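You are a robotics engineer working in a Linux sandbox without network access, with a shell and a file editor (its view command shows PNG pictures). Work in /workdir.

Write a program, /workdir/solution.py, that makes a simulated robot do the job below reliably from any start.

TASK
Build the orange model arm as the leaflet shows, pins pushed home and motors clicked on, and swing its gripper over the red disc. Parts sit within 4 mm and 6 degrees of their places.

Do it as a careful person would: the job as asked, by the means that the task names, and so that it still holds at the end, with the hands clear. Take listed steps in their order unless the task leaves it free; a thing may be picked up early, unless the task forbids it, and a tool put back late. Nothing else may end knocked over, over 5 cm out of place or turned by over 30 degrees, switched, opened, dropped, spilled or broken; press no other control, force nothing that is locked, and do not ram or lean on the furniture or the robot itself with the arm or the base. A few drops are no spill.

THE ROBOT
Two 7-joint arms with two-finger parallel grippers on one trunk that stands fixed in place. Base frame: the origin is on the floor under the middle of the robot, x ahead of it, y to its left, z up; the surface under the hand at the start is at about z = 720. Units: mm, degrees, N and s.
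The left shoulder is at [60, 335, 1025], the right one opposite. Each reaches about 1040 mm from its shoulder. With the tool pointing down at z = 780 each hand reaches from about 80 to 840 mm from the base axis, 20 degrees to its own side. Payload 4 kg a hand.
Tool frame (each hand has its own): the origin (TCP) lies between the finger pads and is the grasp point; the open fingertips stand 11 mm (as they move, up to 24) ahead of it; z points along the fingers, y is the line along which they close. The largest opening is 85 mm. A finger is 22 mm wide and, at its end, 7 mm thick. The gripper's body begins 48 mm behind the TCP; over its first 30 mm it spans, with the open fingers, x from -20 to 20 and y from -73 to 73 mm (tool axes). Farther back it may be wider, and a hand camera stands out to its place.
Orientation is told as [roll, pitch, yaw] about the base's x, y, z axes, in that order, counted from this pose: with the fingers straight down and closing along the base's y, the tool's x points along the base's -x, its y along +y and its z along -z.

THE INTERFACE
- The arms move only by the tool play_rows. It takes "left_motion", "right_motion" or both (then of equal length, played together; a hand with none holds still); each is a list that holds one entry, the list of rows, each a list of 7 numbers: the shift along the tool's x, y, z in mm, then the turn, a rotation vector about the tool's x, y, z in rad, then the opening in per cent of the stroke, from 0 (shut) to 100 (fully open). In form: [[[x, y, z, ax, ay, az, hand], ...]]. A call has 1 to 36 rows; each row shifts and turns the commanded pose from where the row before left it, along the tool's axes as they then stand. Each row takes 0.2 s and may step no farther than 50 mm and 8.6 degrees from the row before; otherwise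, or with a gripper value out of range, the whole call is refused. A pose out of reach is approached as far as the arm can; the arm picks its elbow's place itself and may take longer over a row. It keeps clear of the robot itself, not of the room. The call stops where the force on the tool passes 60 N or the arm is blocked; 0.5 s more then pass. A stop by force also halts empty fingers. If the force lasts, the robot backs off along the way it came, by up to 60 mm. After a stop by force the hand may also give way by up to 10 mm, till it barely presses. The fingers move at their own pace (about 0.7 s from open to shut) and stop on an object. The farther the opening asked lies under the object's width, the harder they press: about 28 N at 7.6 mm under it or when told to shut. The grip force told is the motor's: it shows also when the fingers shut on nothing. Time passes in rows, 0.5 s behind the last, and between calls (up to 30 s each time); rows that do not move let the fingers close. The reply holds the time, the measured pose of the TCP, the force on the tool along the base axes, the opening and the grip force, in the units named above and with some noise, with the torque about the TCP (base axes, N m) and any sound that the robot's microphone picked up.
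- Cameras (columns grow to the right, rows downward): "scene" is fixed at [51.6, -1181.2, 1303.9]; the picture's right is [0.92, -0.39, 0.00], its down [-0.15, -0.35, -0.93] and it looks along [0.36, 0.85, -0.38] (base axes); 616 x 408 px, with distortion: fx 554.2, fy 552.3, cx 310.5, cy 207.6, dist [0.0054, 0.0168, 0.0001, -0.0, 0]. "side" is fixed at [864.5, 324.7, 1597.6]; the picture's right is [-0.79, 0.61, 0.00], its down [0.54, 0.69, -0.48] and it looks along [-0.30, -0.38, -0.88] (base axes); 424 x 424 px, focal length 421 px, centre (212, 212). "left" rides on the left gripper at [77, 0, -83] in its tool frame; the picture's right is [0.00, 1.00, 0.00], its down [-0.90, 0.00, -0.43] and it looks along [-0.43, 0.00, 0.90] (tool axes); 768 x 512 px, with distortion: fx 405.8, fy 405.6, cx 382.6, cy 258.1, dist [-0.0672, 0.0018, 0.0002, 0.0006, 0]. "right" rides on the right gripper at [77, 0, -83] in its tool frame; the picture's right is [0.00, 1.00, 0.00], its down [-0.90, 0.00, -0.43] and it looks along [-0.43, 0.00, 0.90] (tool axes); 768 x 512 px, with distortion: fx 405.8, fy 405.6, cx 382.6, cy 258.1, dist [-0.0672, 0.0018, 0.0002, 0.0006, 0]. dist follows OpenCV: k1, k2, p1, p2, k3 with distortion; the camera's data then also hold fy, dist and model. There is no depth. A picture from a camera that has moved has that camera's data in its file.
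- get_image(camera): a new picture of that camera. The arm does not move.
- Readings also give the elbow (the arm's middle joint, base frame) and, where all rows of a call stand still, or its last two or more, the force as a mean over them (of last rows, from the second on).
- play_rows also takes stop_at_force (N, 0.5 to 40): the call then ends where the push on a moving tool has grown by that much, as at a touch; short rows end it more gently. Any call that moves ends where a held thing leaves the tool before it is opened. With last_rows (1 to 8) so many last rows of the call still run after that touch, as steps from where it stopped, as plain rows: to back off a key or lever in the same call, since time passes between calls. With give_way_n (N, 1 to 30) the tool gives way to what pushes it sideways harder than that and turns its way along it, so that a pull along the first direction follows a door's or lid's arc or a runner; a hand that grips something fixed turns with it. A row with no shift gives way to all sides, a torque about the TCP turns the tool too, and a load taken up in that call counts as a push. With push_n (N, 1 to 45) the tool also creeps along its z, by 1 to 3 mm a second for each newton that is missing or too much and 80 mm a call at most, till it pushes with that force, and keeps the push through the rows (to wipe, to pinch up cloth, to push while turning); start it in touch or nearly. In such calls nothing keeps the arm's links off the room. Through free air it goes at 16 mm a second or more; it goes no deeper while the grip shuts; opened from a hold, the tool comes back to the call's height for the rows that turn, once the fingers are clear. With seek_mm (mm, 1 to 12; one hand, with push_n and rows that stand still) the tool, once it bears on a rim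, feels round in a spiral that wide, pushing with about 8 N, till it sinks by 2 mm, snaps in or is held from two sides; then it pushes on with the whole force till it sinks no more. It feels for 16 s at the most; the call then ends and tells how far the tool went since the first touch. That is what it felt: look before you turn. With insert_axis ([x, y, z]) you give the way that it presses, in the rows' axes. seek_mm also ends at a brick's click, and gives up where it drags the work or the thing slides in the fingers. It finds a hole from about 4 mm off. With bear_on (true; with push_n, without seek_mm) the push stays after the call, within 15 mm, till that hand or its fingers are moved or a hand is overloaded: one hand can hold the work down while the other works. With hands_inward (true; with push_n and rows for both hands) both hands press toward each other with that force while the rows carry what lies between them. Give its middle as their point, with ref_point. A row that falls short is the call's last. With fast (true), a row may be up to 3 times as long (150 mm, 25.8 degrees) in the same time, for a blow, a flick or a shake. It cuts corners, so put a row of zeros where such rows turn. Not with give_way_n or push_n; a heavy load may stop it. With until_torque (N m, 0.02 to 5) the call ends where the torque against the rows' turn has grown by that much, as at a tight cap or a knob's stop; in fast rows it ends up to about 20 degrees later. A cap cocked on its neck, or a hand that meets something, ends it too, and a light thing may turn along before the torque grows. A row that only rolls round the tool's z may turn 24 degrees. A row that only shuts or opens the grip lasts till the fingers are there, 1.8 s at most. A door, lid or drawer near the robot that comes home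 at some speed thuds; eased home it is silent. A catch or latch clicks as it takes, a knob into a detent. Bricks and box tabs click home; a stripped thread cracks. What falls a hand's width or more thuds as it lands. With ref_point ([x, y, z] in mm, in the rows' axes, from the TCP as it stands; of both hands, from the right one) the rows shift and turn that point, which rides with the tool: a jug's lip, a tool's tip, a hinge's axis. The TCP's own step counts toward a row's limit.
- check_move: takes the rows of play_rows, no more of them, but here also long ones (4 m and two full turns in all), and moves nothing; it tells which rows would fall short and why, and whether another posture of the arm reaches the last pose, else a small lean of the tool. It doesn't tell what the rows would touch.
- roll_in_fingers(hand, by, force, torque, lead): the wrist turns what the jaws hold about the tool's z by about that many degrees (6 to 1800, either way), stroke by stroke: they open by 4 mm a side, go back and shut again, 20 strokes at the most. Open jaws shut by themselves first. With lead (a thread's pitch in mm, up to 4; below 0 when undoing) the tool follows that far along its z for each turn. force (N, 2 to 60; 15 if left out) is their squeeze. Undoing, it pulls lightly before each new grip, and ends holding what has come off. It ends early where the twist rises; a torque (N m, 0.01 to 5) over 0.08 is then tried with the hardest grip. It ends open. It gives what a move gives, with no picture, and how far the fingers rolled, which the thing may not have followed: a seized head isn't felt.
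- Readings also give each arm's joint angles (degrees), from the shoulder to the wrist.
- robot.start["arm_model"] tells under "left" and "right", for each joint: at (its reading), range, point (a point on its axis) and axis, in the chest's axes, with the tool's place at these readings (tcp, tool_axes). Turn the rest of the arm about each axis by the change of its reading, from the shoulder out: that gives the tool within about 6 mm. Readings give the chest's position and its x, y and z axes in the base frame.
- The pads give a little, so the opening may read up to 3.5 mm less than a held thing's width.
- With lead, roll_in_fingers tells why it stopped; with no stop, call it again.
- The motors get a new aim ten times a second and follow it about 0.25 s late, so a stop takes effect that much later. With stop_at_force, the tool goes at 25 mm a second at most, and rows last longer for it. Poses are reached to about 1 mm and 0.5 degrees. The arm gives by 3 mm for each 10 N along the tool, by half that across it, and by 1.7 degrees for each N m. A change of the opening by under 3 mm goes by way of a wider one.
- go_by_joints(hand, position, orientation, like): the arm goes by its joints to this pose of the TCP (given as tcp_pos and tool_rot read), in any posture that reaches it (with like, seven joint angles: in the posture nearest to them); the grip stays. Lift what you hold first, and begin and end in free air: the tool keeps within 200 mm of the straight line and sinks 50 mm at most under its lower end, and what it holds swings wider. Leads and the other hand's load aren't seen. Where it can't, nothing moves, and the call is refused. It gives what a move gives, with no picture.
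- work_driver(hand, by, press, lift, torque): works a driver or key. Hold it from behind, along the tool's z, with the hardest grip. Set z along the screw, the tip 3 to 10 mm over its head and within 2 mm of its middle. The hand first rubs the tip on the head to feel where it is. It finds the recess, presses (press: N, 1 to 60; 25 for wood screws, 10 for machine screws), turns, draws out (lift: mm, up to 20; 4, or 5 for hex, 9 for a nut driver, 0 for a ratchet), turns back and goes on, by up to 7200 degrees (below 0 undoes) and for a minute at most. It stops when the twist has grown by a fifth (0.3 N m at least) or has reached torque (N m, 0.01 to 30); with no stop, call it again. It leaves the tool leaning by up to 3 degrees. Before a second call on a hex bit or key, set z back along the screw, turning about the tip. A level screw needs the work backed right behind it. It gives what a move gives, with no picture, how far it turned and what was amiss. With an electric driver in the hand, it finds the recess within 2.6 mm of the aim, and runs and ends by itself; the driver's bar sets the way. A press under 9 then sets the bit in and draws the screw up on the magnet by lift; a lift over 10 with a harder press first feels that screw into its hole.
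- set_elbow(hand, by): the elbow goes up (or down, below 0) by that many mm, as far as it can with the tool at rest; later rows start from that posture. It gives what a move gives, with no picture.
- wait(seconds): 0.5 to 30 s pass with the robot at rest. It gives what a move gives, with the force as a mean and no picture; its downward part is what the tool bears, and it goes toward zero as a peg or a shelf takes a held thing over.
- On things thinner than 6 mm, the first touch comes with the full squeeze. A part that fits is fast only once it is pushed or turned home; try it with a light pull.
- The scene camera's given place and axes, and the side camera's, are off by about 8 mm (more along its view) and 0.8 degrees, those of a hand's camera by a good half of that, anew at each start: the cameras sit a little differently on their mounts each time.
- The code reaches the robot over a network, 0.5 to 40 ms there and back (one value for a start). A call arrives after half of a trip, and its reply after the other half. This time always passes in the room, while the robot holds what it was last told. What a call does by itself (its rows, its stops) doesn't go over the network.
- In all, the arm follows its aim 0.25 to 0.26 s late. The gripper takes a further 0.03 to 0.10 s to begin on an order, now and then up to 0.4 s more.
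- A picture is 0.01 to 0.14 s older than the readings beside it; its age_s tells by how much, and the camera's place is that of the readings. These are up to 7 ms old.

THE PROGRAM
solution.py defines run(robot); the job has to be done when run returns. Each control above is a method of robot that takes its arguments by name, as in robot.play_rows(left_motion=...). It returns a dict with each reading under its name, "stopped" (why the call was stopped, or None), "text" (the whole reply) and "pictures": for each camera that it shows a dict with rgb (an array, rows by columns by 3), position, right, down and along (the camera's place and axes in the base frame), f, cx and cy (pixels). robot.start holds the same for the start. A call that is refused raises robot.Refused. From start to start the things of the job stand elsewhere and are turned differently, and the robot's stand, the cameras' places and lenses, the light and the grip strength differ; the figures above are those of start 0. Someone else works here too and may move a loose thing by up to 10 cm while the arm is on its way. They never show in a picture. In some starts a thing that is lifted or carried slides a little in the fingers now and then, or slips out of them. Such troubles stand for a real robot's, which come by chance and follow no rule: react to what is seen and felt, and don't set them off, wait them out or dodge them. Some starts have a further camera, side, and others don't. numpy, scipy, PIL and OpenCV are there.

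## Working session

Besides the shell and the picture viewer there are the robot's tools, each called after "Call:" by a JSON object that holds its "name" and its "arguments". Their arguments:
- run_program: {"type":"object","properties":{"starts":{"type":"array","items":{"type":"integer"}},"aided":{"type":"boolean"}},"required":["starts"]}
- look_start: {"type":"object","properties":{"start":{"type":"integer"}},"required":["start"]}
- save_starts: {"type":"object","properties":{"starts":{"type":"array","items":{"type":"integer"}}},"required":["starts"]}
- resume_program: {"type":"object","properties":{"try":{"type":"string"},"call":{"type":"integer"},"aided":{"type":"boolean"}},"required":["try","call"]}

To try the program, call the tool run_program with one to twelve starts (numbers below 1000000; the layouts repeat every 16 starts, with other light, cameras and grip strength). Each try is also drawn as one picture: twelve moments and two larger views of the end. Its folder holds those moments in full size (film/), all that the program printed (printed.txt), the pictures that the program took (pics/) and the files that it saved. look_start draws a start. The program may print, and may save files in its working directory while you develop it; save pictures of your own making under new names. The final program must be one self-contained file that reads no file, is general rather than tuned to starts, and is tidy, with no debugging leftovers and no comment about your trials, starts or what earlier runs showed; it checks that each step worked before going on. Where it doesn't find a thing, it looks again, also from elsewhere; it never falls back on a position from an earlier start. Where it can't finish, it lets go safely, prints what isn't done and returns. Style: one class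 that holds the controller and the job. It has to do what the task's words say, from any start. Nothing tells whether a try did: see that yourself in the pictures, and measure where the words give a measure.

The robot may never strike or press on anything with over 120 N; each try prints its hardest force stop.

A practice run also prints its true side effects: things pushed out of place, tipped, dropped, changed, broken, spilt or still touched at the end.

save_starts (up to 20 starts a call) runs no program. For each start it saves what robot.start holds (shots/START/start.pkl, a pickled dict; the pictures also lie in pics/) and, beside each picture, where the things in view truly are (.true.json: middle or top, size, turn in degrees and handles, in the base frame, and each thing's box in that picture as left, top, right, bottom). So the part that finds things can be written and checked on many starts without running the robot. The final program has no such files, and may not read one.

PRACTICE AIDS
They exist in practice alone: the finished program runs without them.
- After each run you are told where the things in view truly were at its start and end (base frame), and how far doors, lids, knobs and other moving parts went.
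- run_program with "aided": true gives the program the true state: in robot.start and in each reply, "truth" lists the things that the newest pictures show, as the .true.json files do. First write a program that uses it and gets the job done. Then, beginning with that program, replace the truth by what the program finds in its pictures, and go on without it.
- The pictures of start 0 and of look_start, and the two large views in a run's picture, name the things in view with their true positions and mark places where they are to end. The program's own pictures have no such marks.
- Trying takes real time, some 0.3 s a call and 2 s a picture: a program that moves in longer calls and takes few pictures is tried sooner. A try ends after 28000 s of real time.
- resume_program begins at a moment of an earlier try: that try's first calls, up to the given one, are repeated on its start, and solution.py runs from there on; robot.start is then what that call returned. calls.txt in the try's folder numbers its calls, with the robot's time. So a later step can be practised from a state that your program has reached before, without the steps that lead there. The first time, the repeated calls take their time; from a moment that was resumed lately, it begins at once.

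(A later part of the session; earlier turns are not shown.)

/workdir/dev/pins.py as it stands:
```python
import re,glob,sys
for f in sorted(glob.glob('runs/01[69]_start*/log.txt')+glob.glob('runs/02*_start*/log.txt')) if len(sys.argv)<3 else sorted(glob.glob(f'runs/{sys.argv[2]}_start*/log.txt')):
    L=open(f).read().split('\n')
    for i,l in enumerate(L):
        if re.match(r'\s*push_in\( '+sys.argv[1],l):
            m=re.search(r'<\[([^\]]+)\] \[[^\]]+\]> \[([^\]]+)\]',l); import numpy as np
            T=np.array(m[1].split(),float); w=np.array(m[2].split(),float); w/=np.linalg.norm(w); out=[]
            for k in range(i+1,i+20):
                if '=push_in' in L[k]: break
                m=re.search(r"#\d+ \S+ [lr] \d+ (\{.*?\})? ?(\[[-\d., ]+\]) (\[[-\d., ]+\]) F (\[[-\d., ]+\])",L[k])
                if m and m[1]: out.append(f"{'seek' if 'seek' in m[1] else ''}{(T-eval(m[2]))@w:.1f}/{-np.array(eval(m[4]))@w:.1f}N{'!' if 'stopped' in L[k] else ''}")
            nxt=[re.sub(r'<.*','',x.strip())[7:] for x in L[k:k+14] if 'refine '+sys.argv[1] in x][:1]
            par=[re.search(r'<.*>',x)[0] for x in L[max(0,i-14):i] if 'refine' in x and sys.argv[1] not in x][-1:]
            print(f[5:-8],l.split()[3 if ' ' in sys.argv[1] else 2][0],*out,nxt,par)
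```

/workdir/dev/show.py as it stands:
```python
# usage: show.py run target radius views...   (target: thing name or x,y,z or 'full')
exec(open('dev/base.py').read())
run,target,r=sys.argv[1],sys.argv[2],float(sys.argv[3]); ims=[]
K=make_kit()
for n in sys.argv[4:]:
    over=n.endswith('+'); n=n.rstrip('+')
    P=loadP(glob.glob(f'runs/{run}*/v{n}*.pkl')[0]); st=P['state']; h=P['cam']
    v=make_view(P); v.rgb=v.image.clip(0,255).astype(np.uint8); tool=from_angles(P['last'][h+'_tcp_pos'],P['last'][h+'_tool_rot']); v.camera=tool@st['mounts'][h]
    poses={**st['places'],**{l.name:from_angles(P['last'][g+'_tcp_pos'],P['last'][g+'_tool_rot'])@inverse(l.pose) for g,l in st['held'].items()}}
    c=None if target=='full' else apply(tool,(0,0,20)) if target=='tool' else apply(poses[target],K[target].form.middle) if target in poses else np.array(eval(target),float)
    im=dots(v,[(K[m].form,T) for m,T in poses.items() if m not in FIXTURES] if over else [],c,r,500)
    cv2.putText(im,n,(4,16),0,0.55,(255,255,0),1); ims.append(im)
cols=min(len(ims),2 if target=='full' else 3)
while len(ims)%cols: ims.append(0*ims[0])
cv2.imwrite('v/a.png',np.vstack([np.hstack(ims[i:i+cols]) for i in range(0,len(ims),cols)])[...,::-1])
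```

```bash
cd /workdir && cat src/d_parts.py | sed -n 1,118p
```

```text
# ---------------------------------------------------------------- the shapes of the kit and of the hand

def plate_shape():
    screws = [mark(circle(3.8, 10.5, (x, y)), Z) for x in (-45, 185) for y in (-50, 50)]
    return shape([block((-55, 195), (-60, 60), (0, 10), "navy", 1.2), drum(10, (10, 30), "steel", 2.8),
                  drum(6, (10, 24), "steel", 2.3, at=(145, 0))], screws)


def stand_shape():
    rails = [block((x - 1.5, x + 1.5), (102, 131), (14, 19), "steel") for x in (8, 22, 78, 92)]
    return shape([block((-22, 22), (-18, 18), (0, 24), "steel"), block((77, 113), (-17, 17), (0, 68), "steel"),
                  block((22, 77), (-12, 12), (0, 3.5), "steel"), block((42.5, 57.5), (12, 102), (0, 3.5), "steel"),
                  block((3, 97), (102, 131), (0, 14), "steel")] + rails,
                 [window((-11, 11), (-8, 8), 24), window((84, 106), (-10, 10), 68)])


def leaflet_shape():
    return shape([slab([(0, 5), (1.8, 4), (150.3, 261.2), (148.5, 262.2)], (-210, 210), "white"),
                  block((0, 193), (-210, 210), (0, 2), "white")])


def turret_shape():
    return shape([drum(29, (0, 24), "orange", 0.5), slab(arched((-15, 23), (24, 56), 5.2), (-16, 16), "orange"),
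                  block((-46, -24), (-14, 14), (12, 24), "orange", 1.7), drum(4.8, (24, 30), "steel", 1, at=(-33, 0))],
                 [window((-6.6, 14.6), (-7.5, 7.5), 56), bore(5, 4, 43, 16), mark(circle(9), -Z)])


def lower_arm_shape():
    ball = 3.2 * unit([v for v in itertools.product((-1, 0, 1), repeat=3) if any(v)])

    def piece(*stations):
        core = np.array([(x + dx, y, z) for x, z in stations for dx in (-13, 13) for y in (-10.6, 10.6)])
        return solid((core[:, None] + ball).reshape(-1, 3), "orange", False)

    solids, holes = [piece((7, -23.7), (-7, 23.7))], []
    for s in (1, -1):
        solids += [piece((7 * s, -23.7 * s), (7 * s, -34.4 * s)),
                   block((7 * s - 10.2, 7 * s + 10.2), (-6.5, 6.5), sorted((-36 * s, -63.5 * s)), "orange", 1)]
        holes.append(bore(5, 7 * s, -50.5 * s, 6.5))
    return shape(solids, holes)


def forearm_shape():
    pegs = [drum(3, (25.5, 33), "steel", 1, at=(x, 0)) for x in (40, 118)]
    return shape([slab(arched((-20, 20), (0, 36), 6.9, 3.4), (-15.9, 15.9), "orange"),
                  block((-58, -18), (-14.3, 14.3), (0.5, 16.6), "steel", 2.4),
                  block((17, 141), (-12.2, 12.2), (6, 25.6), "orange", 2.2),
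                  block((138.4, 171.8), (-15.9, 15.9), (0.3, 26), "orange"), drum(4.8, (36, 44.5), "steel", 1)] + pegs,
                 [window((144.4, 165.8), (-9.7, 9.7), 26), bore(4.9, 0, 13.3, 15.9)])


def gripper_shape():
    claws = [slab([(2.1 * s, 0), (4.8 * s, 0), (8.9 * s, 22.4), (2.1 * s, 22.4)], (-4.8, 4.8), "black") for s in (-1, 1)]
    return shape([block((-14, 14), (-13, 13), (63, 80), "white", 1.5),
                  block((-10, 10), (-9, 9), (22.4, 64), "white", 1.2)] + claws)


def conduit_shape():
    bend = np.linspace(0, np.pi, 11)
    path = np.r_[[[39, 0, 12.5]], np.c_[39 * np.cos(bend), 0 * bend, 20.2 + 20.4 * np.sin(bend)], [[-39, 0, 12.5]]]
    rings = [apply(pose(p) @ aligned(Z, t), circle(5.4)) for p, t in zip(path, unit(np.gradient(path, axis=0)))]
    return shape([drum(8.8, (0, 12.5), "black", 0.5, at=(x, 0)) for x in (-39, 39)]
                 + [solid(np.vstack(pair), "black", False) for pair in zip(rings, rings[1:])])


def motor_shape(paint):
    return shape([drum(11.9, (11.2, 30.1), paint, 2.2), drum(11.9, (0, 11.2), "steel", 0.5)])


def pedestal_shape():
    return shape([drum(28.9, (0, 23.7), "black", 0.5), drum(8, (23.7, 46.3), "steel", 3)], [mark(circle(11), -Z)])


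def post_shape():
    return shape([drum(15, (0, 15.8), "steel", 0.5), drum(9, (15.8, 60), "steel", 0.5), drum(5, (60, 69), "steel", 1.7)])


def cradle_shape():
    return shape([drum(22.8, (0, 19.7), "steel", 0.5)], [mark(circle(17.5, 19.7), Z), mark(circle(6), -Z)])


def disc_shape():
    return shape([drum(29, (6.6, 18.5), "red", 0.4, 0.4), drum(16, (0, 6.6), "red")])


def pin_shape():
    return shape([drum(10.9, (-16.8, 0), "black", 1, 1.9), drum(4, (0, 31.4), "steel", 2.2)])


def fingertip(opening):
    """How far the fingertips stand ahead of the TCP."""
    return min(24.0, np.sqrt(57.15 ** 2 - (opening / 2 - 4.9) ** 2) - 32)


@functools.lru_cache(maxsize=None)
def hand_shape(opening):
    """Fingers, links, body, camera and wrist in the tool's axes, at a whole number of mm of opening."""
    half, tip = opening / 2, fingertip(opening)
    knuckle = np.interp(opening, (0, 28, 85), (62, 68, 72)), np.interp(opening, (0, 28, 85), (-62, -68, -88))
    links = [(11, [(half, tip), (half + 7, tip), (half + 7, tip - 38), (half, tip - 38)]),
             (9, [(half + 6, tip - 2), (half + 13.5, tip - 7), (half + 14, tip - 40), (half + 6, tip - 40)]),
             (19.5, [(half + 1, tip - 43), (half + 4, tip - 37), (half + 11, tip - 37), (half + 14, tip - 43),
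                     (20, -82), (6, -72)]),
             (13.5, [(half + 8, tip - 41), (half + 27, tip - 41), (half + 31, tip - 47), (knuckle[0], knuckle[1]),
                     (knuckle[0] - 5, knuckle[1] - 8), (30, -92)])]
    fingers = [solid([(x, s * y, z) for y, z in profile for x in (-width, width)], "black")
               for width, profile in links for s in (-1, 1)]
    return shape(fingers + [block((-20, 20), (-42, 42), (-101, -48), "black"), drum(46, (-350, -135), "white"),
                            drum(38, (-135, -98), "black"), block((-54, -28), (-17, 17), (-120, -82), "black"),
                            block((30, 99), (-15, 15), (-120, -84), "black"),
                            block((35, 80), (-45, 45), (-170, -135), "white")])


@functools.lru_cache(maxsize=None)
def hand_body(opening):
    return SimpleNamespace(form=hand_shape(opening), cloud=skin(hand_shape(opening), 4)[0])
```

```bash
cd /workdir && python3 dev/show.py 022_start41 full 0 378 385 389 385+
```

```text
(no output)
```

View /workdir/v/a.png

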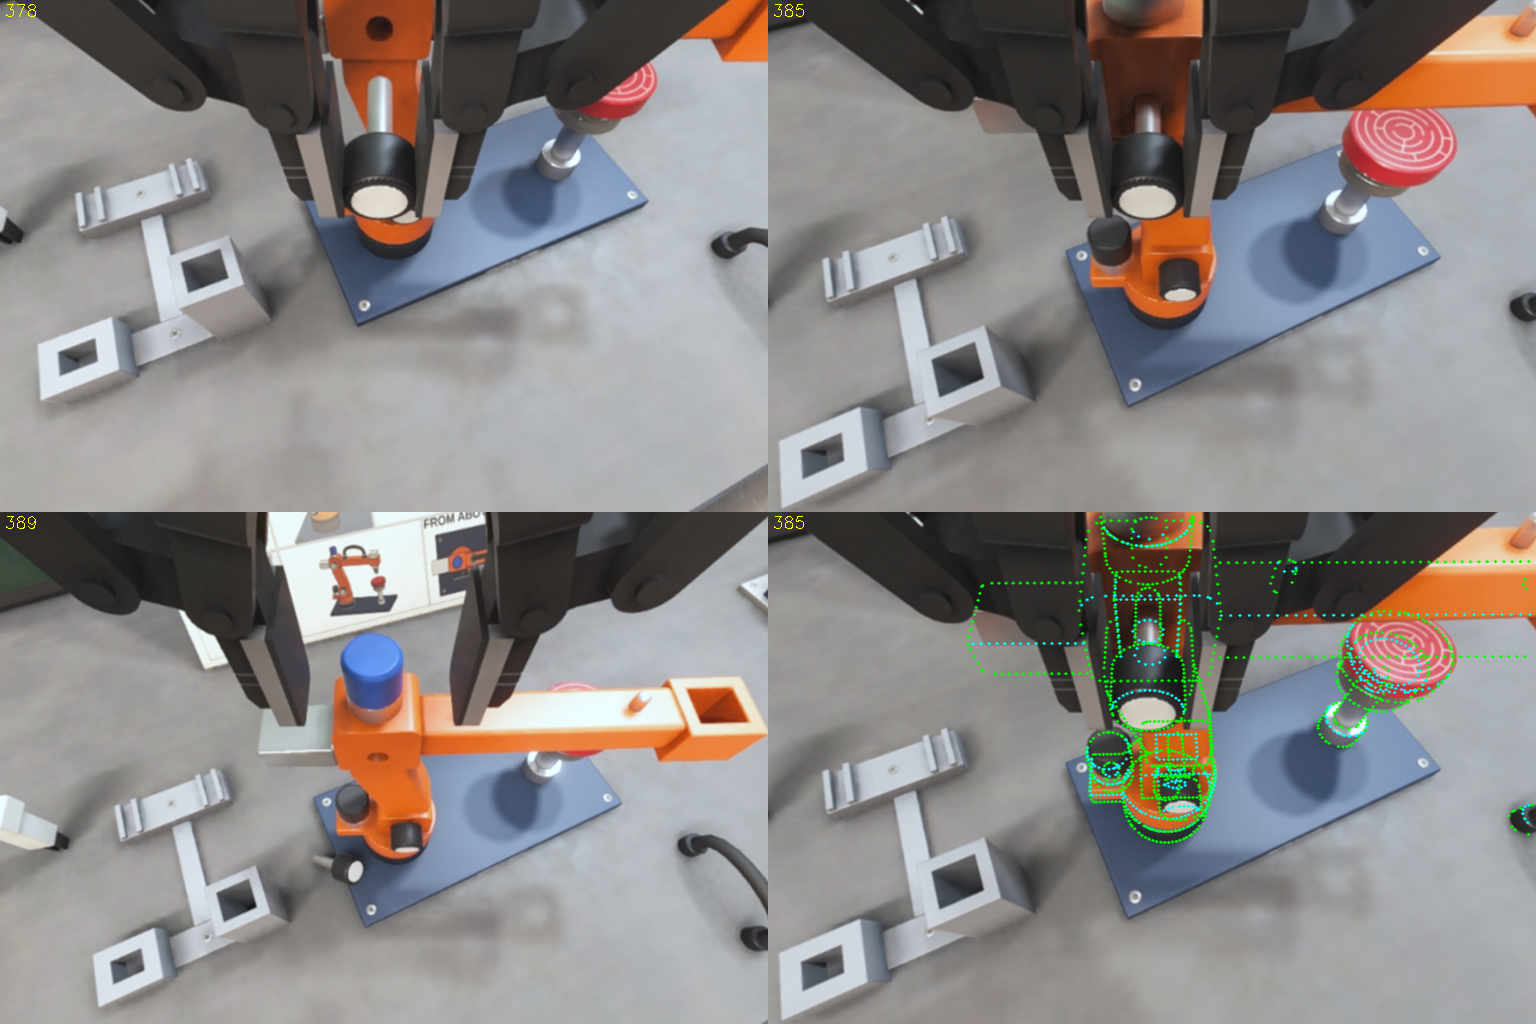

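```bash
cd /workdir && for r in runs/021_* runs/022_*; do grep -A4 "^ *tipped(" $r/log.txt | grep -v "^--" | awk -v r=$r '/tipped\(/{printf "\n%s %s ",r,$2} /pic/{printf "%s ",$2} /refine/{printf "| %s %s ",$3,$4}'; done; echo; python3 dev/pins.py "elbow pin" 022 | cut -c1-200
```

```text
runs/021_start20 turret v286l | 0.78 0.62 | 0.13 0.64 | 0.11 0.69 
runs/021_start20 forearm v383l | 0.76 0.51 | 0.29 0.52 | 0.18 0.52 
runs/021_start20 forearm v386l | 0.07 0.52 | 0.07 0.57 | 0.10 0.57 
runs/021_start20 forearm v396l | 0.75 0.54 | 0.15 0.55 | 0.15 0.55 
runs/021_start20 forearm v399l | 0.75 0.56 | 0.20 0.54 | 0.15 0.56 
runs/021_start20 forearm v407l | 0.37 0.58 | 0.36 0.57 | 0.39 0.58 
runs/021_start20 forearm v417l | 0.76 0.55 | 0.32 0.56 | 0.17 0.56 
runs/021_start20 forearm v427l | 0.13 0.58 | 0.23 0.57 | 0.37 0.57 
runs/021_start20 forearm v444l | 0.75 0.54 | 0.18 0.55 | 0.17 0.56 
runs/021_start26 turret v261l | 0.81 0.62 | 0.17 0.64 | 0.11 0.71 
runs/022_start32 turret v267l | 0.81 0.65 | 0.17 0.67 | 0.14 0.68 
runs/022_start32 forearm v366l | 0.13 0.29 | 0.12 0.29 | 0.46 0.23 
runs/022_start32 forearm v381l | 0.45 0.22 | 0.45 0.22 | 0.03 0.17 
runs/022_start33 turret v295r | 0.82 0.80 | 0.50 0.75 | 0.09 0.86 
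runs/022_start33 forearm v396r | 0.25 0.15 | 0.26 0.13 | 0.01 0.02 
runs/022_start34 turret v297r | 0.85 0.61 | 0.51 0.58 | 0.12 0.78 
runs/022_start34 forearm v393r | 0.76 0.57 | 0.24 0.56 | 0.12 0.59 
runs/022_start35 turret v301l | 0.80 0.49 | 0.10 0.44 | 0.03 0.53 
runs/022_start35 forearm v409l | 0.75 0.53 | 0.19 0.57 | 0.18 0.57 
runs/022_start36 turret v272l | 0.81 0.64 | 0.16 0.66 | 0.12 0.71 
runs/022_start36 forearm v369l | 0.39 0.62 | 0.75 0.64 | 0.23 0.64 
runs/022_start36 forearm v386l | 0.17 0.65 | 0.43 0.64 | 0.69 0.64 
runs/022_start36 forearm v401l | 0.15 0.64 | 0.44 0.64 | 0.66 0.66 
runs/022_start36 forearm v422l | 0.77 0.63 | 0.20 0.63 | 0.19 0.61 
runs/022_start37 turret v320r | 0.83 0.77 | 0.36 0.58 | 0.10 0.91 
runs/022_start37 forearm v420l | 0.80 0.62 | 0.19 0.64 | 0.19 0.62 
runs/022_start38 turret v272l | 0.59 0.29 | 0.63 0.28 | 0.03 0.11 
runs/022_start38 forearm v375l | 0.71 0.55 | 0.20 0.56 | 0.19 0.56 
runs/022_start39 turret v348l | 0.50 0.21 | 0.05 0.17 | 0.00 0.00 
runs/022_start39 forearm v445l | 0.75 0.59 | 0.29 0.58 | 0.19 0.57 
runs/022_start40 turret v554r | 0.71 0.65 | 0.26 0.68 | 0.15 0.81 
runs/022_start40 forearm v673l | 0.78 0.58 | 0.24 0.58 | 0.19 0.56 
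runs/022_start41 turret v291l | 0.57 0.24 | 0.06 0.36 | 0.03 0.48 
runs/022_start41 forearm v385l | 0.10 0.19 | 0.06 0.23 | 0.35 0.18 
runs/022_start42 turret v267l | 0.76 0.47 | 0.15 0.52 | 0.07 0.68 
runs/022_start42 forearm v362r | 0.79 0.64 | 0.34 0.62 | 0.17 0.64 
runs/022_start43 turret v313r | 0.80 0.75 | 0.11 0.73 | 0.10 0.93 
runs/022_start43 forearm v411l | 0.77 0.55 | 0.75 0.55 | 0.18 0.56 
022_start32 l 0.6/0.8N [] ['<[580.2  22.  884.8] [   0.1   -1.1 -113.7]>']
022_start32 l 0.0/1.1N [] ['<[580.6  21.5 885. ] [   0.2   -1.3 -113. ]>']
022_start33 r 0.4/0.8N [] ['<[680.8 -29.5 885.4] [   0.     0.  -114.1]>']
022_start34 r 0.3/-0.7N [] ['<[579.9 -81.3 883.5] [  -0.5   -0.7 -114.9]>']
022_start35 l 21.2/0.4N! 14.2/-0.6N! -0.0/-0.4N [] ['<[579.5 119.6 885.3] [  -0.4    0.4 -112.6]>']
022_start36 l -0.5/0.5N [] ['<[581.1  21.6 883.4] [   1.1   -1.5 -115.5]>']
022_start36 l -0.5/-0.1N [] ['<[581.6  21.2 883.9] [   0.3   -1.5 -115.1]>']
022_start36 l -0.8/-0.4N [] ['<[580.9  21.5 884.5] [   0.3   -1.6 -114.7]>']
022_start36 l 15.0/1.7N! 1.4/0.9N [] ['<[581.1  21.3 884.2] [   0.5   -1.9 -114.6]>']
022_start37 l 0.5/-0.1N [] ['<[630.6  21.1 882.9] [   0.    -1.  -111.2]>']
022_start38 l 0.3/0.5N [] ['<[630.3  68.6 884.6] [   0.3    0.  -111.1]>']
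022_start39 l -0.9/-0.0N [] ['<[580.   21.7 884.6] [   0.1   -0.9 -108.3]>']
022_start40 l -0.3/-1.3N [] ['<[578.6 -29.9 884. ] [  -0.4   -0.7 -100.9]>']
022_start41 l -0.5/0.9N [] ['<[580.5  18.9 884.9] [   0.3    0.2 -113.9]>']
022_start42 r -0.6/0.2N [] ['<[580.7 -78.9 885.4] [   0.4   -1.  -113.3]>']
022_start43 l -1.0/-0.8N [] ['<[631.4  20.7 884.7] [  -0.2   -1.1 -116.3]>']
```

```bash
cd /workdir && awk '/insert\( elbow pin/{f=1} /assemble\( conduit/{f=0} f' runs/022_start36/log.txt | sed 's/ J \[.*//; s/{.stop_at_force.: \([0-9]*\)}/sf\1/' | grep -v "^ *=\(follow\|look_at\|assemble\|line_up\)\|follow(\|follow_load(\|assemble(" | cut -c1-150 | head -130
```

```text
  insert( elbow pin left {grip={name=elbow pin pose=<[ 20.5  -0.  -10.4] [100.  -89.5 -99.9]> width=22 cost=0.00 spares=[20 13 7] square=<[ 19.5   0. 
     #361 581s/6.5 l 19  [503.8, 59.5, 918.9] [1.8, 0.1, 155.1] F [0.8, -0.6, -0.8] w 22.1 34.1
    line_up( elbow pin left ) @361
       pic v362l
         refine elbow pin 0.88 0.92 <[513.2  54.3 898.7] [ 83.6 -88.1  71. ]> d [ 0.2 -0.   0.3] [-0.1  0.   0. ]
         refine forearm 0.71 0.82 <[581.1  21.6 883.4] [   1.1   -1.5 -115.5]> d [-0.5 -0.2  1.1] [0.8 0.3 0.1]
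     #363 583s/2.2 l 2 sf6 [519.3, 51.3, 917.8] [1.3, 0.7, 155.2] F [-0.3, -0.7, 0.0] w 22.1 33.9
     #364 584s/1.0 l 1 sf6 [523.4, 49.8, 917.4] [1.4, 1.1, 155.2] F [0.2, 0.7, -0.7] w 22.1 33.9
     #365 584s/1.1 l 1 sf6 [526.9, 48.9, 917.7] [1.4, 1.1, 155.2] F [-0.1, -0.3, 0.1] w 22.1 33.4
     #366 585s/1.2 l 1 sf6 [526.9, 49.0, 917.7] [1.3, 1.1, 154.6] F [-0.3, -0.3, 0.4] w 22.1 34.3
     #367 586s/1.1 l 1 sf6 [527.3, 47.4, 917.2] [1.3, 0.6, 155.2] F [0.4, 0.4, -0.8] w 22.1 33.9
    push_in( elbow pin left <[550.7  37.  918.3] [178.6  -1.  -24.9]> [ 0.9 -0.4  0. ] ) @367
       #368 588s/4.0 l 7 sf3 [550.9, 36.2, 918.6] [1.3, 0.5, 155.1] F [-0.4, 0.3, -0.5] w 22.1 33.6
    =push_in -0.55 cpu 0.0
    tipped( forearm left [ 0.9 -0.4  0. ] ) @368
       pic v369l
       refine forearm 0.39 0.62 <[582.8  21.3 884.5] [   2.9   -0.9 -114.7]> d [-0.5  1.7  1.1] [1.9 0.6 0.8]
       refine forearm 0.75 0.64 <[587.1  19.4 884.7] [  -3.1   -0.4 -114.9]> d [-0.5 -0.6  1.2] [-4.1  1.   0.6]
       refine forearm 0.23 0.64 <[594.2  16.2 884.9] [   2.    -0.6 -114.4]> d [-0.8  0.1  1.2] [1.  1.  1.1]
    =tipped True cpu 0.4
     #370 590s/4.5 l 8  [510.6, 57.1, 918.2] [1.3, 0.7, 155.2] F [-0.9, -0.7, 0.4] w 22.1 33.2
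  =insert None cpu 1.4
  insert( elbow pin left {grip={name=elbow pin pose=<[ 20.3  -0.  -10.6] [ 99.6 -89.4 -99.5]> width=22 cost=0.00 spares=[20 13 7] square=<[ 19.5   0. 
     #372 592s/1.3 l 2  [502.3, 60.5, 917.8] [1.3, 0.6, 155.1] F [0.0, 0.1, -0.6] w 22.1 33.9
    line_up( elbow pin left ) @372
       pic v373l
      look_at( [557.7  33.1 898.1] 230 ) @373
         #375 599s/10.6 r 30  [558.8, -57.7, 988.4] [0.0, -34.4, 90.1] F [0.2, 0.2, 0.1] w 43.7 0.1
         #376 600s/2.2 r 2  [558.8, -57.7, 988.3] [0.0, -34.4, 90.1] F [0.04, -0.06, 0.01] w 84.9 0.1
         pic v377r
       #379 607s/8.7 r 30  [441.5, -521.6, 1108.5] [0.2, 0.0, -69.7] F [-0.4, 0.1, -0.4] w 84.9 0.0
         refine elbow pin 0.80 1.05 <[511.6  55.5 897.1] [115.5 -88.6  39. ]> d [-0.5 -0.1 -0.4] [ 0.1 -1.3  0.1]
         refine forearm 0.73 0.79 <[581.6  21.2 883.9] [   0.3   -1.5 -115.1]> d [0.1 0.6 0.5] [-0.7  0.   0.4]
     #380 609s/2.0 l 3 sf6 [519.9, 50.3, 917.8] [1.5, 1.6, 155.7] F [0.2, 0.8, -0.3] w 22.1 34.4
     #381 609s/1.0 l 1 sf6 [525.3, 48.7, 918.3] [1.5, 1.6, 155.2] F [0.3, 0.0, 0.3] w 22.1 33.9
     #382 610s/1.0 l 1 sf6 [526.7, 47.4, 919.4] [1.4, 1.6, 155.7] F [1.2, -0.4, 0.0] w 22.1 32.9
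     #383 611s/0.9 l 1 sf6 [527.5, 48.6, 918.2] [1.5, 1.6, 155.7] F [0.3, -0.2, 0.1] w 22.1 34.1
     #384 612s/1.1 l 1 sf6 [528.0, 46.9, 919.3] [1.4, 1.6, 155.2] F [-0.2, -0.1, -0.5] w 22.1 33.3
    push_in( elbow pin left <[551.4  36.4 918.7] [178.5  -1.6 -24.5]> [ 0.9 -0.4  0. ] ) @384
       #385 614s/4.7 l 7 sf3 [551.8, 36.1, 918.7] [1.5, 1.5, 155.2] F [0.4, 0.6, -0.9] w 22.1 33.7
    =push_in -0.49 cpu 0.0
    tipped( forearm left [ 0.9 -0.4  0. ] ) @385
       pic v386l
       refine forearm 0.17 0.65 <[581.8  22.3 885.3] [  -1.2   -0.3 -115.6]> d [-1.  -0.3  1.4] [-1.6  1.2 -0.5]
       refine forearm 0.43 0.64 <[589.2  18.7 885. ] [   0.2   -0.5 -116.3]> d [-0.9  0.9  1.1] [-0.2  0.9 -1.3]
       refine forearm 0.69 0.64 <[591.7  17.5 884.9] [  -3.7   -0.6 -115.8]> d [-0.8 -3.3  0.9] [-4.   0.9 -0.7]
    =tipped True cpu 0.4
     #387 616s/6.4 l 8  [511.6, 55.1, 919.1] [1.5, 1.7, 155.2] F [0.2, 0.5, 0.0] w 22.1 33.7
  =insert None cpu 2.3
  insert( elbow pin left {grip={name=elbow pin pose=<[ 20.5  -0.  -10.7] [ 22.4 -88.7 -22.4]> width=22 cost=0.00 spares=[20 13 7] square=<[ 19.5   0. 
     #389 617s/1.4 l 2  [503.1, 59.3, 919.1] [1.5, 1.6, 155.2] F [-1.1, 0.7, -0.4] w 22.1 33.7
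    line_up( elbow pin left ) @389
       pic v390l
      look_at( [558.2  32.6 898.2] 230 ) @390
         #392 625s/9.0 r 30  [559.8, -55.4, 987.8] [-0.1, -34.4, 90.2] F [-0.5, -0.5, 0.5] w 84.9 0.0
         pic v393r
       #395 631s/9.1 r 30  [441.2, -520.7, 1108.4] [0.1, 0.2, -69.8] F [0.5, -0.2, -0.8] w 84.9 0.0
         refine elbow pin 0.81 1.07 <[512.9  54.1 898.9] [ 67.4 -88.4  87.4]> d [ 0.4 -0.   0.2] [0.1 0.2 0. ]
         refine forearm 0.73 0.80 <[580.9  21.5 884.5] [   0.3   -1.6 -114.7]> d [ 0.1 -0.7  0.6] [-0.1 -0.1  0.4]
     #396 633s/2.3 l 2 sf6 [519.3, 50.6, 918.4] [1.7, 1.3, 155.5] F [-0.8, -0.6, -1.1] w 22.1 33.8
     #397 634s/1.3 l 1 sf6 [523.6, 49.2, 920.3] [1.7, 1.3, 155.5] F [-0.1, 0.5, -0.1] w 22.1 34.3
     #398 634s/1.2 l 1 sf6 [526.8, 47.3, 920.5] [1.7, 1.3, 156.0] F [0.2, 0.3, -0.4] w 22.1 33.8
     #399 635s/1.1 l 1 sf6 [526.7, 47.6, 919.4] [1.7, 1.3, 155.5] F [-0.2, -0.3, -0.1] w 22.1 33.8
    push_in( elbow pin left <[550.6  36.5 919.9] [178.4  -1.3 -24.3]> [ 0.9 -0.4  0. ] ) @399
       #400 637s/5.0 l 7 sf3 [551.3, 36.1, 919.4] [1.7, 1.2, 155.5] F [0.5, 0.1, -1.1] w 22.1 33.9
    =push_in -0.82 cpu 0.0
    tipped( forearm left [ 0.9 -0.4  0. ] ) @400
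       pic v401l
       refine forearm 0.15 0.64 <[580.6  22.6 886. ] [  -1.6   -0.2 -114.8]> d [-0.9 -0.7  1.5] [-1.8  1.4 -0.1]
       refine forearm 0.44 0.64 <[591.2  17.9 886. ] [   3.7   -0.5 -115.9]> d [-1.   3.8  1.6] [ 3.4  1.1 -1.2]
       refine forearm 0.66 0.66 <[592.8  16.9 885.3] [  -4.7   -0.6 -115.7]> d [-0.8 -1.3  0.8] [-5.   1.  -0.9]
    =tipped True cpu 0.4
     #402 640s/6.3 l 8  [509.6, 56.0, 921.7] [1.7, 1.3, 155.5] F [0.2, 0.7, 0.3] w 22.1 33.9
  =insert None cpu 1.7
  insert( elbow pin left {grip={name=elbow pin pose=<[ 20.2   0.  -10.8] [ 20.7 -88.9 -20.8]> width=22 cost=0.00 spares=[20 13 7] square=<[ 19.5   0. 
     #404 641s/1.4 l 2  [500.7, 60.3, 918.5] [1.7, 1.3, 155.5] F [-0.3, -0.4, 0.2] w 22.1 33.2
    line_up( elbow pin left ) @404
       pic v405l
      look_at( [557.5  32.7 898.3] 230 ) @405
         #407 650s/9.9 r 29  [483.1, -36.4, 973.5] [-49.6, -10.1, 112.9] F [0.5, 0.4, -0.5] w 84.9 0.1
         pic v408r
       #410 659s/10.6 r 36  [442.8, -387.5, 1095.6] [9.2, 45.0, -135.9] F [0.1, 0.0, 1.0] w 84.9 0.0
       #411 667s/11.6 r 36  [440.6, -520.5, 1111.0] [2.1, 0.7, -76.6] F [-1.0, 0.8, -0.3] w 84.9 0.0
       #412 668s/1.4 r 2  [441.1, -520.8, 1108.8] [0.3, 0.0, -69.5] F [0.1, -0.4, 0.0] w 84.9 0.0
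         refine elbow pin 0.84 0.98 <[510.5  55.1 898.5] [ 49.3 -87.6 106. ]> d [0.3 0.1 0.1] [ 0.2  1.3 -0.2]
         refine forearm 0.79 0.80 <[581.1  21.3 884.2] [   0.5   -1.9 -114.6]> d [ 0.2  0.3 -0.3] [ 0.2 -0.4  0.1]
     #413 670s/2.3 l 3 sf6 [518.9, 48.6, 916.4] [1.5, 0.2, 155.6] F [0.5, -0.7, -0.6] w 22.1 33.5
     #414 670s/1.2 l 1 sf6 [523.3, 47.6, 917.2] [1.5, 0.2, 155.6] F [-0.3, 0.0, -0.1] w 22.1 33.7
     #415 671s/1.1 l 1 sf6 [526.8, 45.9, 915.9] [2.0, 0.1, 155.6] F [-0.4, 0.1, -1.1] w 22.1 33.7
     #416 672s/1.1 l 1 sf6 [526.6, 46.2, 918.8] [2.0, 0.2, 155.6] F [0.0, -0.5, 0.0] w 22.1 33.4
     #417 672s/1.0 l 1 sf6 [527.0, 46.0, 916.2] [1.5, 0.3, 156.1] F [-0.8, 0.5, -1.0] w 22.1 34.5
    push_in( elbow pin left <[550.6  35.3 917.3] [178.2  -0.2 -24.4]> [ 0.9 -0.4  0. ] ) @417
       #418 674s/3.2 l 7 sf3 [537.3, 42.2, 918.1] [1.5, 0.4, 156.1] F [-1.4, 1.1, 1.4] w 22.1 34.0 stopped in row 5 (left hand): the force on the tool
       #419 675s/1.9 l 2  [537.1, 42.1, 917.9] [1.5, 0.4, 156.1] F [-0.81, 0.94, 1.83] w 22.1 34.3
       #420 676s/1.9 l 1  [534.5, 43.6, 918.3] [1.6, 0.3, 156.1] F [-0.5, -0.1, 0.5] w 22.1 33.6
       #421 678s/4.0 l 8 sf3 [549.3, 35.8, 917.2] [1.8, -0.1, 155.7] F [-0.9, 0.1, 0.8] w 22.1 33.5
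    =push_in 1.35 cpu 0.0
    tipped( forearm left [ 0.9 -0.4  0. ] ) @421
       pic v422l
       refine forearm 0.77 0.63 <[580.7  21.1 883.6] [   0.1   -1.5 -114.3]> d [ 0.3 -0.3 -0.5] [-0.4  0.5  0.3]
       refine forearm 0.20 0.63 <[587.2  18.3 884.9] [   0.4   -1.3 -115.2]> d [ 0.2 -0.2  0.6] [-0.   0.6 -0.6]
       refine forearm 0.19 0.61 <[593.2  15.7 884.6] [  -1.1   -1.4 -113.5]> d [-0.  -0.7  0.4] [-1.5  0.5  1.1]
    =tipped False cpu 0.6
     #423 679s/2.1 l 2  [549.2, 35.8, 917.2] [1.8, -0.1, 155.2] F [-0.16, 0.08, -0.12] w 42.1 0.1
     #424 680s/1.2 l 3  [550.0, 37.0, 941.6] [1.8, -0.1, 155.2] F [-0.6, -0.3, -1.0] w 42.1 0.1
     #425 682s/1.2 l 3  [549.4, 38.0, 986.6] [1.8, 0.0, 155.1] F [-0.1, -0.1, 0.0] w 42.1 0.0
     pic v426l
    check_seat( elbow pin ) @426
         refine forearm 0.83 0.92 <[580.7  20.8 883.5] [  -0.2   -1.8 -114.3]> d [ 0.6 -0.2 -0.7] [-0.7  0.2  0.3]
       refine elbow pin 0.58 0.41 <[559.6  30.2 898.2] [ -89.9   -1.8 -114.1]> d [ 0.5  0.2 -0.3] [ 0.4 -0.3 -0. ]
       refine elbow pin 0.20 0.55 <[554.6  32.5 898. ] [ -90.1   -1.8 -114. ]> d [0.5 0.3 0.2] [ 0.1 -0.3 -0. ]
       refine elbow pin 0.07 0.70 <[549.7  34.9 898. ] [ -90.1   -1.7 -114. ]> d [0.3 0.4 0.8] [ 0.2 -0.3  0. ]
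       refine elbow pin 0.06 0.77 <[543.   37.5 898.7] [ -90.2   -1.8 -114.1]> d [ 0.7 -0.2 -0.4] [ 0.1 -0.2 -0. ]
       refine elbow pin 0.04 0.81 <[538.1  39.7 898.3] [ -90.2   -1.8 -114.5]> d [0.7 0.1 0.2] [ 0.1  0.1 -0. ]
    =check_seat None cpu 0.4
  =insert None cpu 5.0
  squeeze( elbow pin ) @426
    approach( elbow pin [{pose=<[ 0.   8.3 -1. ] [90.  0.  0.]> width=74 cost=0 spares=[0] square=<[ 0.   8.3 -1. ] [90.  0.  0.]>} {pose=<[ 0.  12.3 
       #428 687s/3.4 l 15  [441.3, 521.2, 1108.5] [0.3, 0.4, 69.8] F [0.0, 0.7, -0.7] w 42.1 0.1
       #429 688s/0.8 r 2  [441.1, -520.8, 1108.9] [0.3, 0.0, -69.6] F [0.08, 0.22, -0.05] w 74.4 0.0
       #431 692s/4.3 r 16  [542.5, -19.5, 956.8] [-0.4, 43.5, -114.3] F [0.8, 0.2, -0.8] w 74.4 0.0
       pic v432r
         refine forearm 0.81 1.03 <[580.8  20.7 883.6] [  -0.3   -1.7 -114.4]> d [0.  0.1 0.1] [-0.   0.1 -0.1]
       #433 695s/3.5 r 5 sf6 [557.7, 8.8, 918.8] [-0.3, 43.6, -114.1] F [-0.3, -0.8, 0.8] w 74.4 0.1
       #434 696s/2.2 r 2 sf6 [560.9, 18.3, 909.2] [-0.1, 43.2, -114.9] F [-0.9, 0.6, 0.9] w 74.4 0.0
       #435 697s/1.0 r 1 sf6 [563.5, 21.8, 904.6] [-0.1, 43.2, -114.3] F [-0.3, 0.4, 0.2] w 74.4 0.0
       #436 697s/0.8 r 1 sf6 [563.3, 23.3, 903.8] [-0.7, 43.3, -114.8] F [0.0, -0.9, 1.1] w 74.4 0.1
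    =approach right cpu 2.8
     #437 699s/2.4 r 6 sf3 [581.3, 14.2, 904.6] [-0.8, 43.2, -114.8] F [0.4, -0.6, 0.0] w 74.4 0.1
     #438 700s/1.6 r 3  [568.3, 15.1, 909.1] [-0.7, 43.3, -114.8] F [0.1, 0.1, 0.9] w 74.4 0.1
```

```bash
cd /workdir && cat dev/x5.py; awk '/insert\( elbow pin/{f=1} /assemble\( conduit/{f=0} f' runs/021_start20/log.txt | sed 's/ J \[.*//; s/{.stop_at_force.: \([0-9]*\)}/sf\1/' | grep "push_in\|sf3\|pic\|dz\|refine forearm\|refine elbow" | cut -c1-150 | head -90
```

```text
_ins=Builder.insert
def insert(b,step,hand,put):
    if step.name=='elbow pin' and not getattr(b,'did',0) and b.park(OTHER[hand]) and b.travel(hand,shift(*b.way_in(step,b.berth(step))[-1])@put.pose,put.pose):
      b.did=1
      for dz in (-2.5,-1.5,2.5,1.5,0):
        b.recent=[]; b.look(hand); b.follow_load(hand,b.recent); b.follow('forearm')
        P=b.berth(step); T=shift(z=dz)@P@put.twin@b.held[hand].pose; way=P[:3,:3]@step.way
        b.creep(hand, shift(*(-way * (step.depth + 2))) @ T, way, (8, 3))
        b.move(hand,T,4,stop_at_force=3); s=(T[:3,3]-b.tool(hand)[:3,3])@way; b.play(hand,[b.aim[hand]]*3)
        t=b.tipped('forearm',hand,way); print(dz,round(s,1),round(np.array(b.reading[hand+'_mean force'])@way,1),t)
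        if s>3:
            b.move(hand,T,4,stop_at_force=7); s=(T[:3,3]-b.tool(hand)[:3,3])@way; b.play(hand,[b.aim[hand]]*3)
            t=b.tipped('forearm',hand,way); print('  on',round(s,1),round(np.array(b.reading[hand+'_mean force'])@way,1),t)
        b.move(hand,shift(*(-way*54))@T,6)
    return _ins(b,step,hand,put)
Builder.insert=insert
def run(robot):
    r=Spy(robot); b=Builder(r)
    try: b.run()
    except Exception as e: log(traceback.format_exc()); print('EXC',repr(e))
    if 'gripper' in b.built: log('swing left',b.swing_left())
    finish(b)
       pic v431l
         refine elbow pin 0.90 0.95 <[514.6  53.3 899.6] [ 10.8 -84.9 142.6]> d [-0.7  0.   3. ] [-0.   0.7 -0. ]
         refine forearm 0.27 0.24 <[579.9  21.1 885.1] [  -0.6   -0.2 -114.3]> d [-0.9 -2.   0.4] [0.1 0.3 2.2]
         refine forearm 0.42 0.20 <[580.6  21.4 884.7] [   0.3   -0.6 -111.6]> d [1.3 0.6 0. ] [ 1.  -0.1  0.4]
         refine forearm 0.20 0.24 <[579.1  22.6 884.3] [  -0.8   -0.9 -106.4]> d [ 0.7 -0.2 -0.4] [-0.1 -0.4 -0.4]
         pic v435r
         refine elbow pin 0.84 1.05 <[514.4  53.4 899.1] [ 13.  -86.1 140.5]> d [-0.4 -0.1 -0.3] [ 0.  -1.2  0.1]
         refine forearm 0.25 0.81 <[581.1  20.4 885. ] [  -0.4   -0.1 -115.5]> d [-0.7 -0.6  0.3] [0.3 0.4 1. ]
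         refine forearm 0.71 0.79 <[582.1  23.3 884.3] [   0.3   -1.2 -111.3]> d [ 0.  -1.5 -0.4] [ 1.  -0.7  0.7]
         refine forearm 0.19 0.86 <[584.5  22.7 884.8] [  -0.8   -0.7 -117.6]> d [-0.3 -0.2  0.1] [-0.1 -0.2  0.4]
    push_in( elbow pin left <[550.   36.7 917.5] [179.3   4.6 -21.3]> [ 0.9 -0.4  0. ] ) @442
       #443 675s/4.0 l 7 sf3 [550.3, 37.2, 917.0] [0.3, -4.6, 158.7] F [0.1, 0.8, -0.5] w 21.7 25.9
    =push_in -0.05 cpu 0.0
       pic v444l
       refine forearm 0.75 0.54 <[581.4  23.  884.4] [   0.7   -2.1 -111.8]> d [ 0.6 -0.6  0.1] [ 0.4 -1.  -0.4]
       refine forearm 0.18 0.55 <[588.7  20.5 884.7] [   1.5   -1.3 -112.3]> d [0.2 0.2 0.3] [ 1.1 -0.2 -1. ]
       refine forearm 0.17 0.56 <[593.6  18.8 884.4] [  -1.6   -1.3 -110.3]> d [ 0.1 -1.7  0. ] [-1.9 -0.2  1. ]
     pic v448l
         refine forearm 0.84 0.85 <[579.9  21.3 883.8] [   0.    -1.8 -111.5]> d [ 2.7 -1.3 -0.6] [-0.3 -0.7 -0.2]
       refine elbow pin 0.13 0.11 <[560.6  30.7 897.5] [ -89.6   -1.9 -112.9]> d [-1.3  1.   1.5] [ 0.3  1.4 -0. ]
       refine elbow pin 0.00 0.36 <[553.1  32.1 898.5] [ -90.    -1.8 -111.4]> d [0.1 0.  0. ] [ 0.  -0.1 -0. ]
       refine elbow pin 0.01 0.53 <[547.   34.  898.7] [ -89.9   -1.8 -110.9]> d [ 0.6 -0.2 -0.4] [ 0.1 -0.6 -0. ]
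       refine elbow pin 0.03 0.65 <[542.3  37.3 898.5] [ -89.9   -1.8 -111.9]> d [-0.8  0.   0.1] [ 0.1  0.4 -0. ]
       refine elbow pin 0.00 0.75 <[536.7  39.8 898.5] [ -90.    -1.8 -112. ]> d [-1.1 -0.  -0. ] [-0.   0.5  0. ]
         pic v452l
         refine forearm 0.81 1.23 <[580.1  21.3 884.3] [   0.    -1.6 -111.5]> d [-0.1  0.2  0.5] [ 0.   0.2 -0. ]
       refine elbow pin 0.59 0.75 <[560.1  31.3 896.3] [ -87.7   -1.5 -113.2]> d [-1.7  2.2  0.7] [2.2 1.6 0. ]
       refine elbow pin 0.04 0.89 <[553.5  32.4 898.2] [ -89.8   -1.6 -111.8]> d [-0.3  0.3  0.1] [0.2 0.3 0. ]
       refine elbow pin 0.06 1.06 <[546.3  35.4 898.1] [ -89.5   -1.6 -111. ]> d [-0.4  0.4 -1.7] [ 0.5 -0.5 -0. ]
       refine elbow pin 0.10 1.13 <[542.9  36.9 898.4] [ -89.8   -1.6 -112.1]> d [-0.6  0.1  0.6] [0.1 0.5 0. ]
       refine elbow pin 0.07 1.24 <[537.4  38.6 898.1] [ -90.    -1.6 -111.3]> d [-0.1  0.4  0.8] [-0.  -0.2 -0. ]
       pic v458r
         refine forearm 0.79 1.37 <[580.3  21.6 885. ] [  -0.2   -1.4 -111.6]> d [-0.4  0.1  0.7] [-0.2  0.2 -0. ]
     #463 706s/1.8 r 6 sf3 [583.8, 17.2, 906.5] [-0.4, 28.5, -111.9] F [0.7, 0.1, 0.1] w 74.5 0.0
     pic v469r
       refine forearm 0.79 0.59 <[580.2  21.6 884.6] [   0.1   -1.6 -111.5]> d [-0.  -0.1 -0.4] [ 0.3 -0.2  0.1]
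       refine elbow pin 0.84 0.60 <[565.3  28.3 898. ] [ -89.7   -1.7 -112. ]> d [-0.3  0.1 -0.4] [ 0.2  0.6 -0. ]
```

```bash
cd /workdir && grep -n ">>" runs/021_start20/log.txt; awk '/insert\( elbow pin/{f=1} /assemble\( elbow/{g=1} /assemble\( conduit/{g=0} g' runs/021_start20/log.txt | sed 's/ J \[.*//; s/{.stop_at_force.: \([0-9]*\)}/sf\1/' | grep "sf3\|sf7\|pic\|>>\|refine forearm\|refine elbow" | cut -c1-150 | sed -n 3,75p
```

```text
171:>> The turret slipped out of the fingers.
693:>> -2.5 22.9 -0.5 False
702:>>   on 2.7 -2.8 False
726:>> -1.5 7.5 0.2 False
735:>>   on 1.4 -0.3 False
755:>> 2.5 -1.1 -0.6 False
777:>> 1.5 -0.9 0.1 False
803:>> 0 -0.1 -1.0 False
1102:>> The arm is built, and its gripper hangs over the disc.
1118:>> built 13 real 1341 robot 1231
     refine elbow pin 0.90 1.00 <[658.2 144.8 736.3] [-66.   -1.1 -91.1]> d [ 0.2 -0.1 -0.2] [-0.   0.7 -0.3]
   pic v377l
     refine elbow pin 0.89 0.94 <[509.3  54.7 902.7] [142.  -88.4  11.7]> d [ 0.7  0.3 -0.1] [ 0.  -0.3 -0.5]
     refine forearm 0.48 0.26 <[581.7  19.4 885.1] [   0.2   -0.2 -116.7]> d [-0.2  0.4  0.4] [ 0.9  0.3 -0.2]
     refine forearm 0.17 0.29 <[579.7  19.8 885.2] [  -0.6   -0.1 -119.9]> d [-1.   0.5  0.5] [ 0.1  0.5 -0.4]
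   #381 601s/2.1 l 7 sf3 [531.3, 44.5, 915.5] [0.0, -0.3, 153.2] F [-0.7, 1.0, 0.4] w 22.0 25.8 stopped in row 2 (left hand): the force on the tool ch
     pic v383l
     refine forearm 0.76 0.51 <[582.7  19.6 884.7] [   0.1   -0.4 -117.4]> d [-0.8  1.2  0.1] [ 0.8  0.1 -0.9]
     refine forearm 0.29 0.52 <[585.   18.5 884.9] [  -5.3   -0.3 -114.1]> d [-0.8 -3.3  0.2] [-4.6  0.   2.4]
     refine forearm 0.18 0.52 <[592.5  14.6 884.9] [  -2.4   -0.5 -116.4]> d [-0.7 -1.8  0.4] [-1.7  0.   0.1]
>> -2.5 22.9 -0.5 False
   #384 604s/4.9 l 6 sf7 [550.0, 36.6, 914.9] [0.0, -0.3, 153.6] F [-2.9, 1.8, 3.7] w 21.7 26.1
     pic v386l
     refine forearm 0.07 0.52 <[580.4  19.6 882.8] [   2.    -2.4 -114.5]> d [ 0.2 -0.8 -1.9] [ 2.7 -1.9  2. ]
     refine forearm 0.07 0.57 <[589.4  17.9 885.6] [   1.3    0.4 -116.3]> d [-2.2  0.9  1.1] [2.  0.9 0.2]
     refine forearm 0.10 0.57 <[597.5  13.8 885.6] [   2.1    0.5 -115.8]> d [-2.2  3.   1.2] [2.8 1.  0.7]
>>   on 2.7 -2.8 False
   pic v388l
     refine elbow pin 0.90 0.94 <[511.8  53.4 897.8] [  6.5 -85.2 146.9]> d [ 1.6  0.1 -0.1] [-0.3  5.4 -0.1]
     refine forearm 0.40 0.28 <[582.1  20.2 884.7] [  -0.9   -0.5 -118.5]> d [-1.   0.4 -0. ] [-0.2  0.  -2. ]
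     refine forearm 0.44 0.22 <[581.1  20.8 884.7] [   0.1   -0.5 -119.4]> d [1.6 0.1 0.1] [ 0.8 -0.   0.1]
     refine forearm 0.19 0.23 <[580.7  21.9 884.3] [  -0.7   -0.9 -114.2]> d [ 0.7  0.2 -0.4] [ 0.  -0.4 -0.7]
   #394 614s/4.1 l 7 sf3 [546.9, 37.3, 915.8] [-0.2, -5.7, 153.7] F [-0.1, 1.8, -0.9] w 21.7 26.3 stopped in row 7 (left hand): the force on the tool 
     pic v396l
     refine forearm 0.75 0.54 <[580.7  19.5 884.4] [   0.5   -1.  -119.1]> d [ 0.2 -0.5 -0.3] [ 1.1 -0.5 -2.5]
     refine forearm 0.15 0.55 <[587.5  15.8 884.5] [   0.    -0.9 -117.8]> d [ 0.5  0.1 -0.1] [ 0.7 -0.4 -1.3]
     refine forearm 0.15 0.55 <[593.7  12.3 884.4] [  -1.9   -1.1 -118. ]> d [ 0.8  0.3 -0.1] [-1.2 -0.5 -1.5]
>> -1.5 7.5 0.2 False
   #397 617s/3.0 l 2 sf7 [552.0, 34.0, 915.6] [0.3, -5.7, 153.6] F [0.6, 0.6, 0.3] w 21.7 25.9
     pic v399l
     refine forearm 0.75 0.56 <[580.4  19.3 884.5] [   0.5   -0.8 -119. ]> d [ 0.5 -0.7 -0.2] [ 1.2 -0.3 -2.5]
     refine forearm 0.20 0.54 <[585.9  16.3 884.8] [  -1.2   -0.8 -117.1]> d [ 0.8 -1.4  0.1] [-0.5 -0.3 -0.6]
     refine forearm 0.15 0.56 <[593.3  12.9 884. ] [  -0.1   -0.6 -113.9]> d [ 0.5 -0.4 -0.6] [ 0.6 -0.1  2.6]
>>   on 1.4 -0.3 False
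   pic v401l
     refine elbow pin 0.88 0.94 <[510.9  53.7 897.6] [ 84.6 -89.1  68.9]> d [0.1 0.  0.1] [ 0.1  0.6 -0. ]
     refine forearm 0.42 0.20 <[581.1  19.6 885. ] [  -0.1   -0.4 -119. ]> d [-0.  -0.3  0.3] [ 0.5  0.2 -2.4]
   #405 626s/3.9 l 7 sf3 [555.0, 34.1, 919.4] [-0.2, -6.2, 153.7] F [-1.1, 1.2, -2.4] w 21.7 25.8
     pic v407l
     refine forearm 0.37 0.58 <[583.8  20.1 886. ] [  -2.3    0.5 -118.5]> d [-1.7  1.9  1.4] [-1.6  1.1 -2. ]
     refine forearm 0.36 0.57 <[589.7  16.9 886. ] [  -1.6    0.4 -118.2]> d [-1.4  1.6  1.5] [-0.9  0.9 -1.7]
     refine forearm 0.39 0.58 <[592.1  15.1 885.3] [  -2.9   -0.3 -118.6]> d [-0.9 -2.4  0.8] [-2.2  0.3 -2.1]
>> 2.5 -1.1 -0.6 False
   pic v409l
     refine elbow pin 0.90 0.94 <[514.5  55.5 902.6] [150.1 -89.3   3.5]> d [-0.1 -0.  -0. ] [ 0.1 -0.2  0. ]
     refine forearm 0.30 0.25 <[581.3  20.3 885.1] [  -0.4   -0.3 -117.8]> d [-0.8 -0.4  0.4] [ 0.3  0.3 -1.3]
   #415 636s/4.0 l 7 sf3 [553.8, 32.3, 918.2] [-0.2, -6.2, 153.7] F [0.2, 0.4, -1.7] w 21.7 25.7
     pic v417l
     refine forearm 0.76 0.55 <[582.4  18.2 884.6] [  -0.2   -0.7 -117.1]> d [ 0.6  1.5 -0.1] [ 0.5 -0.2 -0.6]
     refine forearm 0.32 0.56 <[583.6  17.7 884.5] [  -7.1   -0.7 -114.3]> d [ 0.6 -4.1 -0.2] [-6.4 -0.4  2.2]
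     refine forearm 0.17 0.56 <[595.1  11.7 884.8] [   2.5   -0.5 -117.3]> d [0.8 1.8 0.4] [ 3.2 -0.  -0.8]
>> 1.5 -0.9 0.1 False
   pic v419l
     refine elbow pin 0.04 0.92 <[519.5  50.2 900.4] [141.4 -89.4  12.3]> d [ 0.5 -0.1 -1.7] [-0.  -1.4  0.2]
     refine elbow pin 0.13 1.00 <[520.6  49.5 887.3] [  0.2 -36.4 153.1]> d [ 1.8  0.  -3.2] [-0.1 -7.3 -0.1]
     refine elbow pin 0.12 1.00 <[536.3  41.7 909.7] [  0.3 -35.1 152.9]> d [ 0.2  0.1 -2.8] [-0.1 -6.  -0.2]
     refine elbow pin 0.08 0.99 <[498.7  60.3 911.1] [179.6 -33.9 -25.7]> d [ 0.1 -0.1  0.6] [-0.1  3.   0.1]
     refine forearm 0.03 0.34 <[580.5  19.7 884.9] [  -0.7   -0.3 -115.7]> d [ 0.1 -0.9  0.2] [0.  0.2 0.8]
     refine forearm 0.07 0.37 <[578.4  19.4 884.9] [  -0.7   -0.4 -110.3]> d [0.1 1.5 0.2] [-0.   0.1 -1.3]
   #425 647s/3.9 l 7 sf3 [553.3, 33.1, 919.9] [-0.4, -5.9, 153.3] F [-1.5, 0.3, -0.4] w 21.7 25.9
     pic v427l
     refine forearm 0.13 0.58 <[582.7  20.7 885.7] [  -1.     0.5 -117.6]> d [-1.8  0.7  1.1] [-0.3  1.  -1. ]
     refine forearm 0.23 0.57 <[589.3  17.3 885.7] [   1.3    0.7 -117.3]> d [-1.6  1.1  1.1] [ 2.   1.2 -0.8]
     refine forearm 0.37 0.57 <[594.   14.6 885.8] [  -0.1    0.8 -114.6]> d [-1.4 -0.5  1.3] [0.6 1.3 1.9]
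>> 0 -0.1 -1.0 False
       pic v431l
         refine elbow pin 0.90 0.95 <[514.6  53.3 899.6] [ 10.8 -84.9 142.6]> d [-0.7  0.   3. ] [-0.   0.7 -0. ]
         refine forearm 0.27 0.24 <[579.9  21.1 885.1] [  -0.6   -0.2 -114.3]> d [-0.9 -2.   0.4] [0.1 0.3 2.2]
         refine forearm 0.42 0.20 <[580.6  21.4 884.7] [   0.3   -0.6 -111.6]> d [1.3 0.6 0. ] [ 1.  -0.1  0.4]
         refine forearm 0.20 0.24 <[579.1  22.6 884.3] [  -0.8   -0.9 -106.4]> d [ 0.7 -0.2 -0.4] [-0.1 -0.4 -0.4]
         pic v435r
         refine elbow pin 0.84 1.05 <[514.4  53.4 899.1] [ 13.  -86.1 140.5]> d [-0.4 -0.1 -0.3] [ 0.  -1.2  0.1]
         refine forearm 0.25 0.81 <[581.1  20.4 885. ] [  -0.4   -0.1 -115.5]> d [-0.7 -0.6  0.3] [0.3 0.4 1. ]
```

```bash
cd /workdir && python3 dev/show.py 021_start20 tool 60 383 386 396 407 417 427
```

```text
(no output)
```

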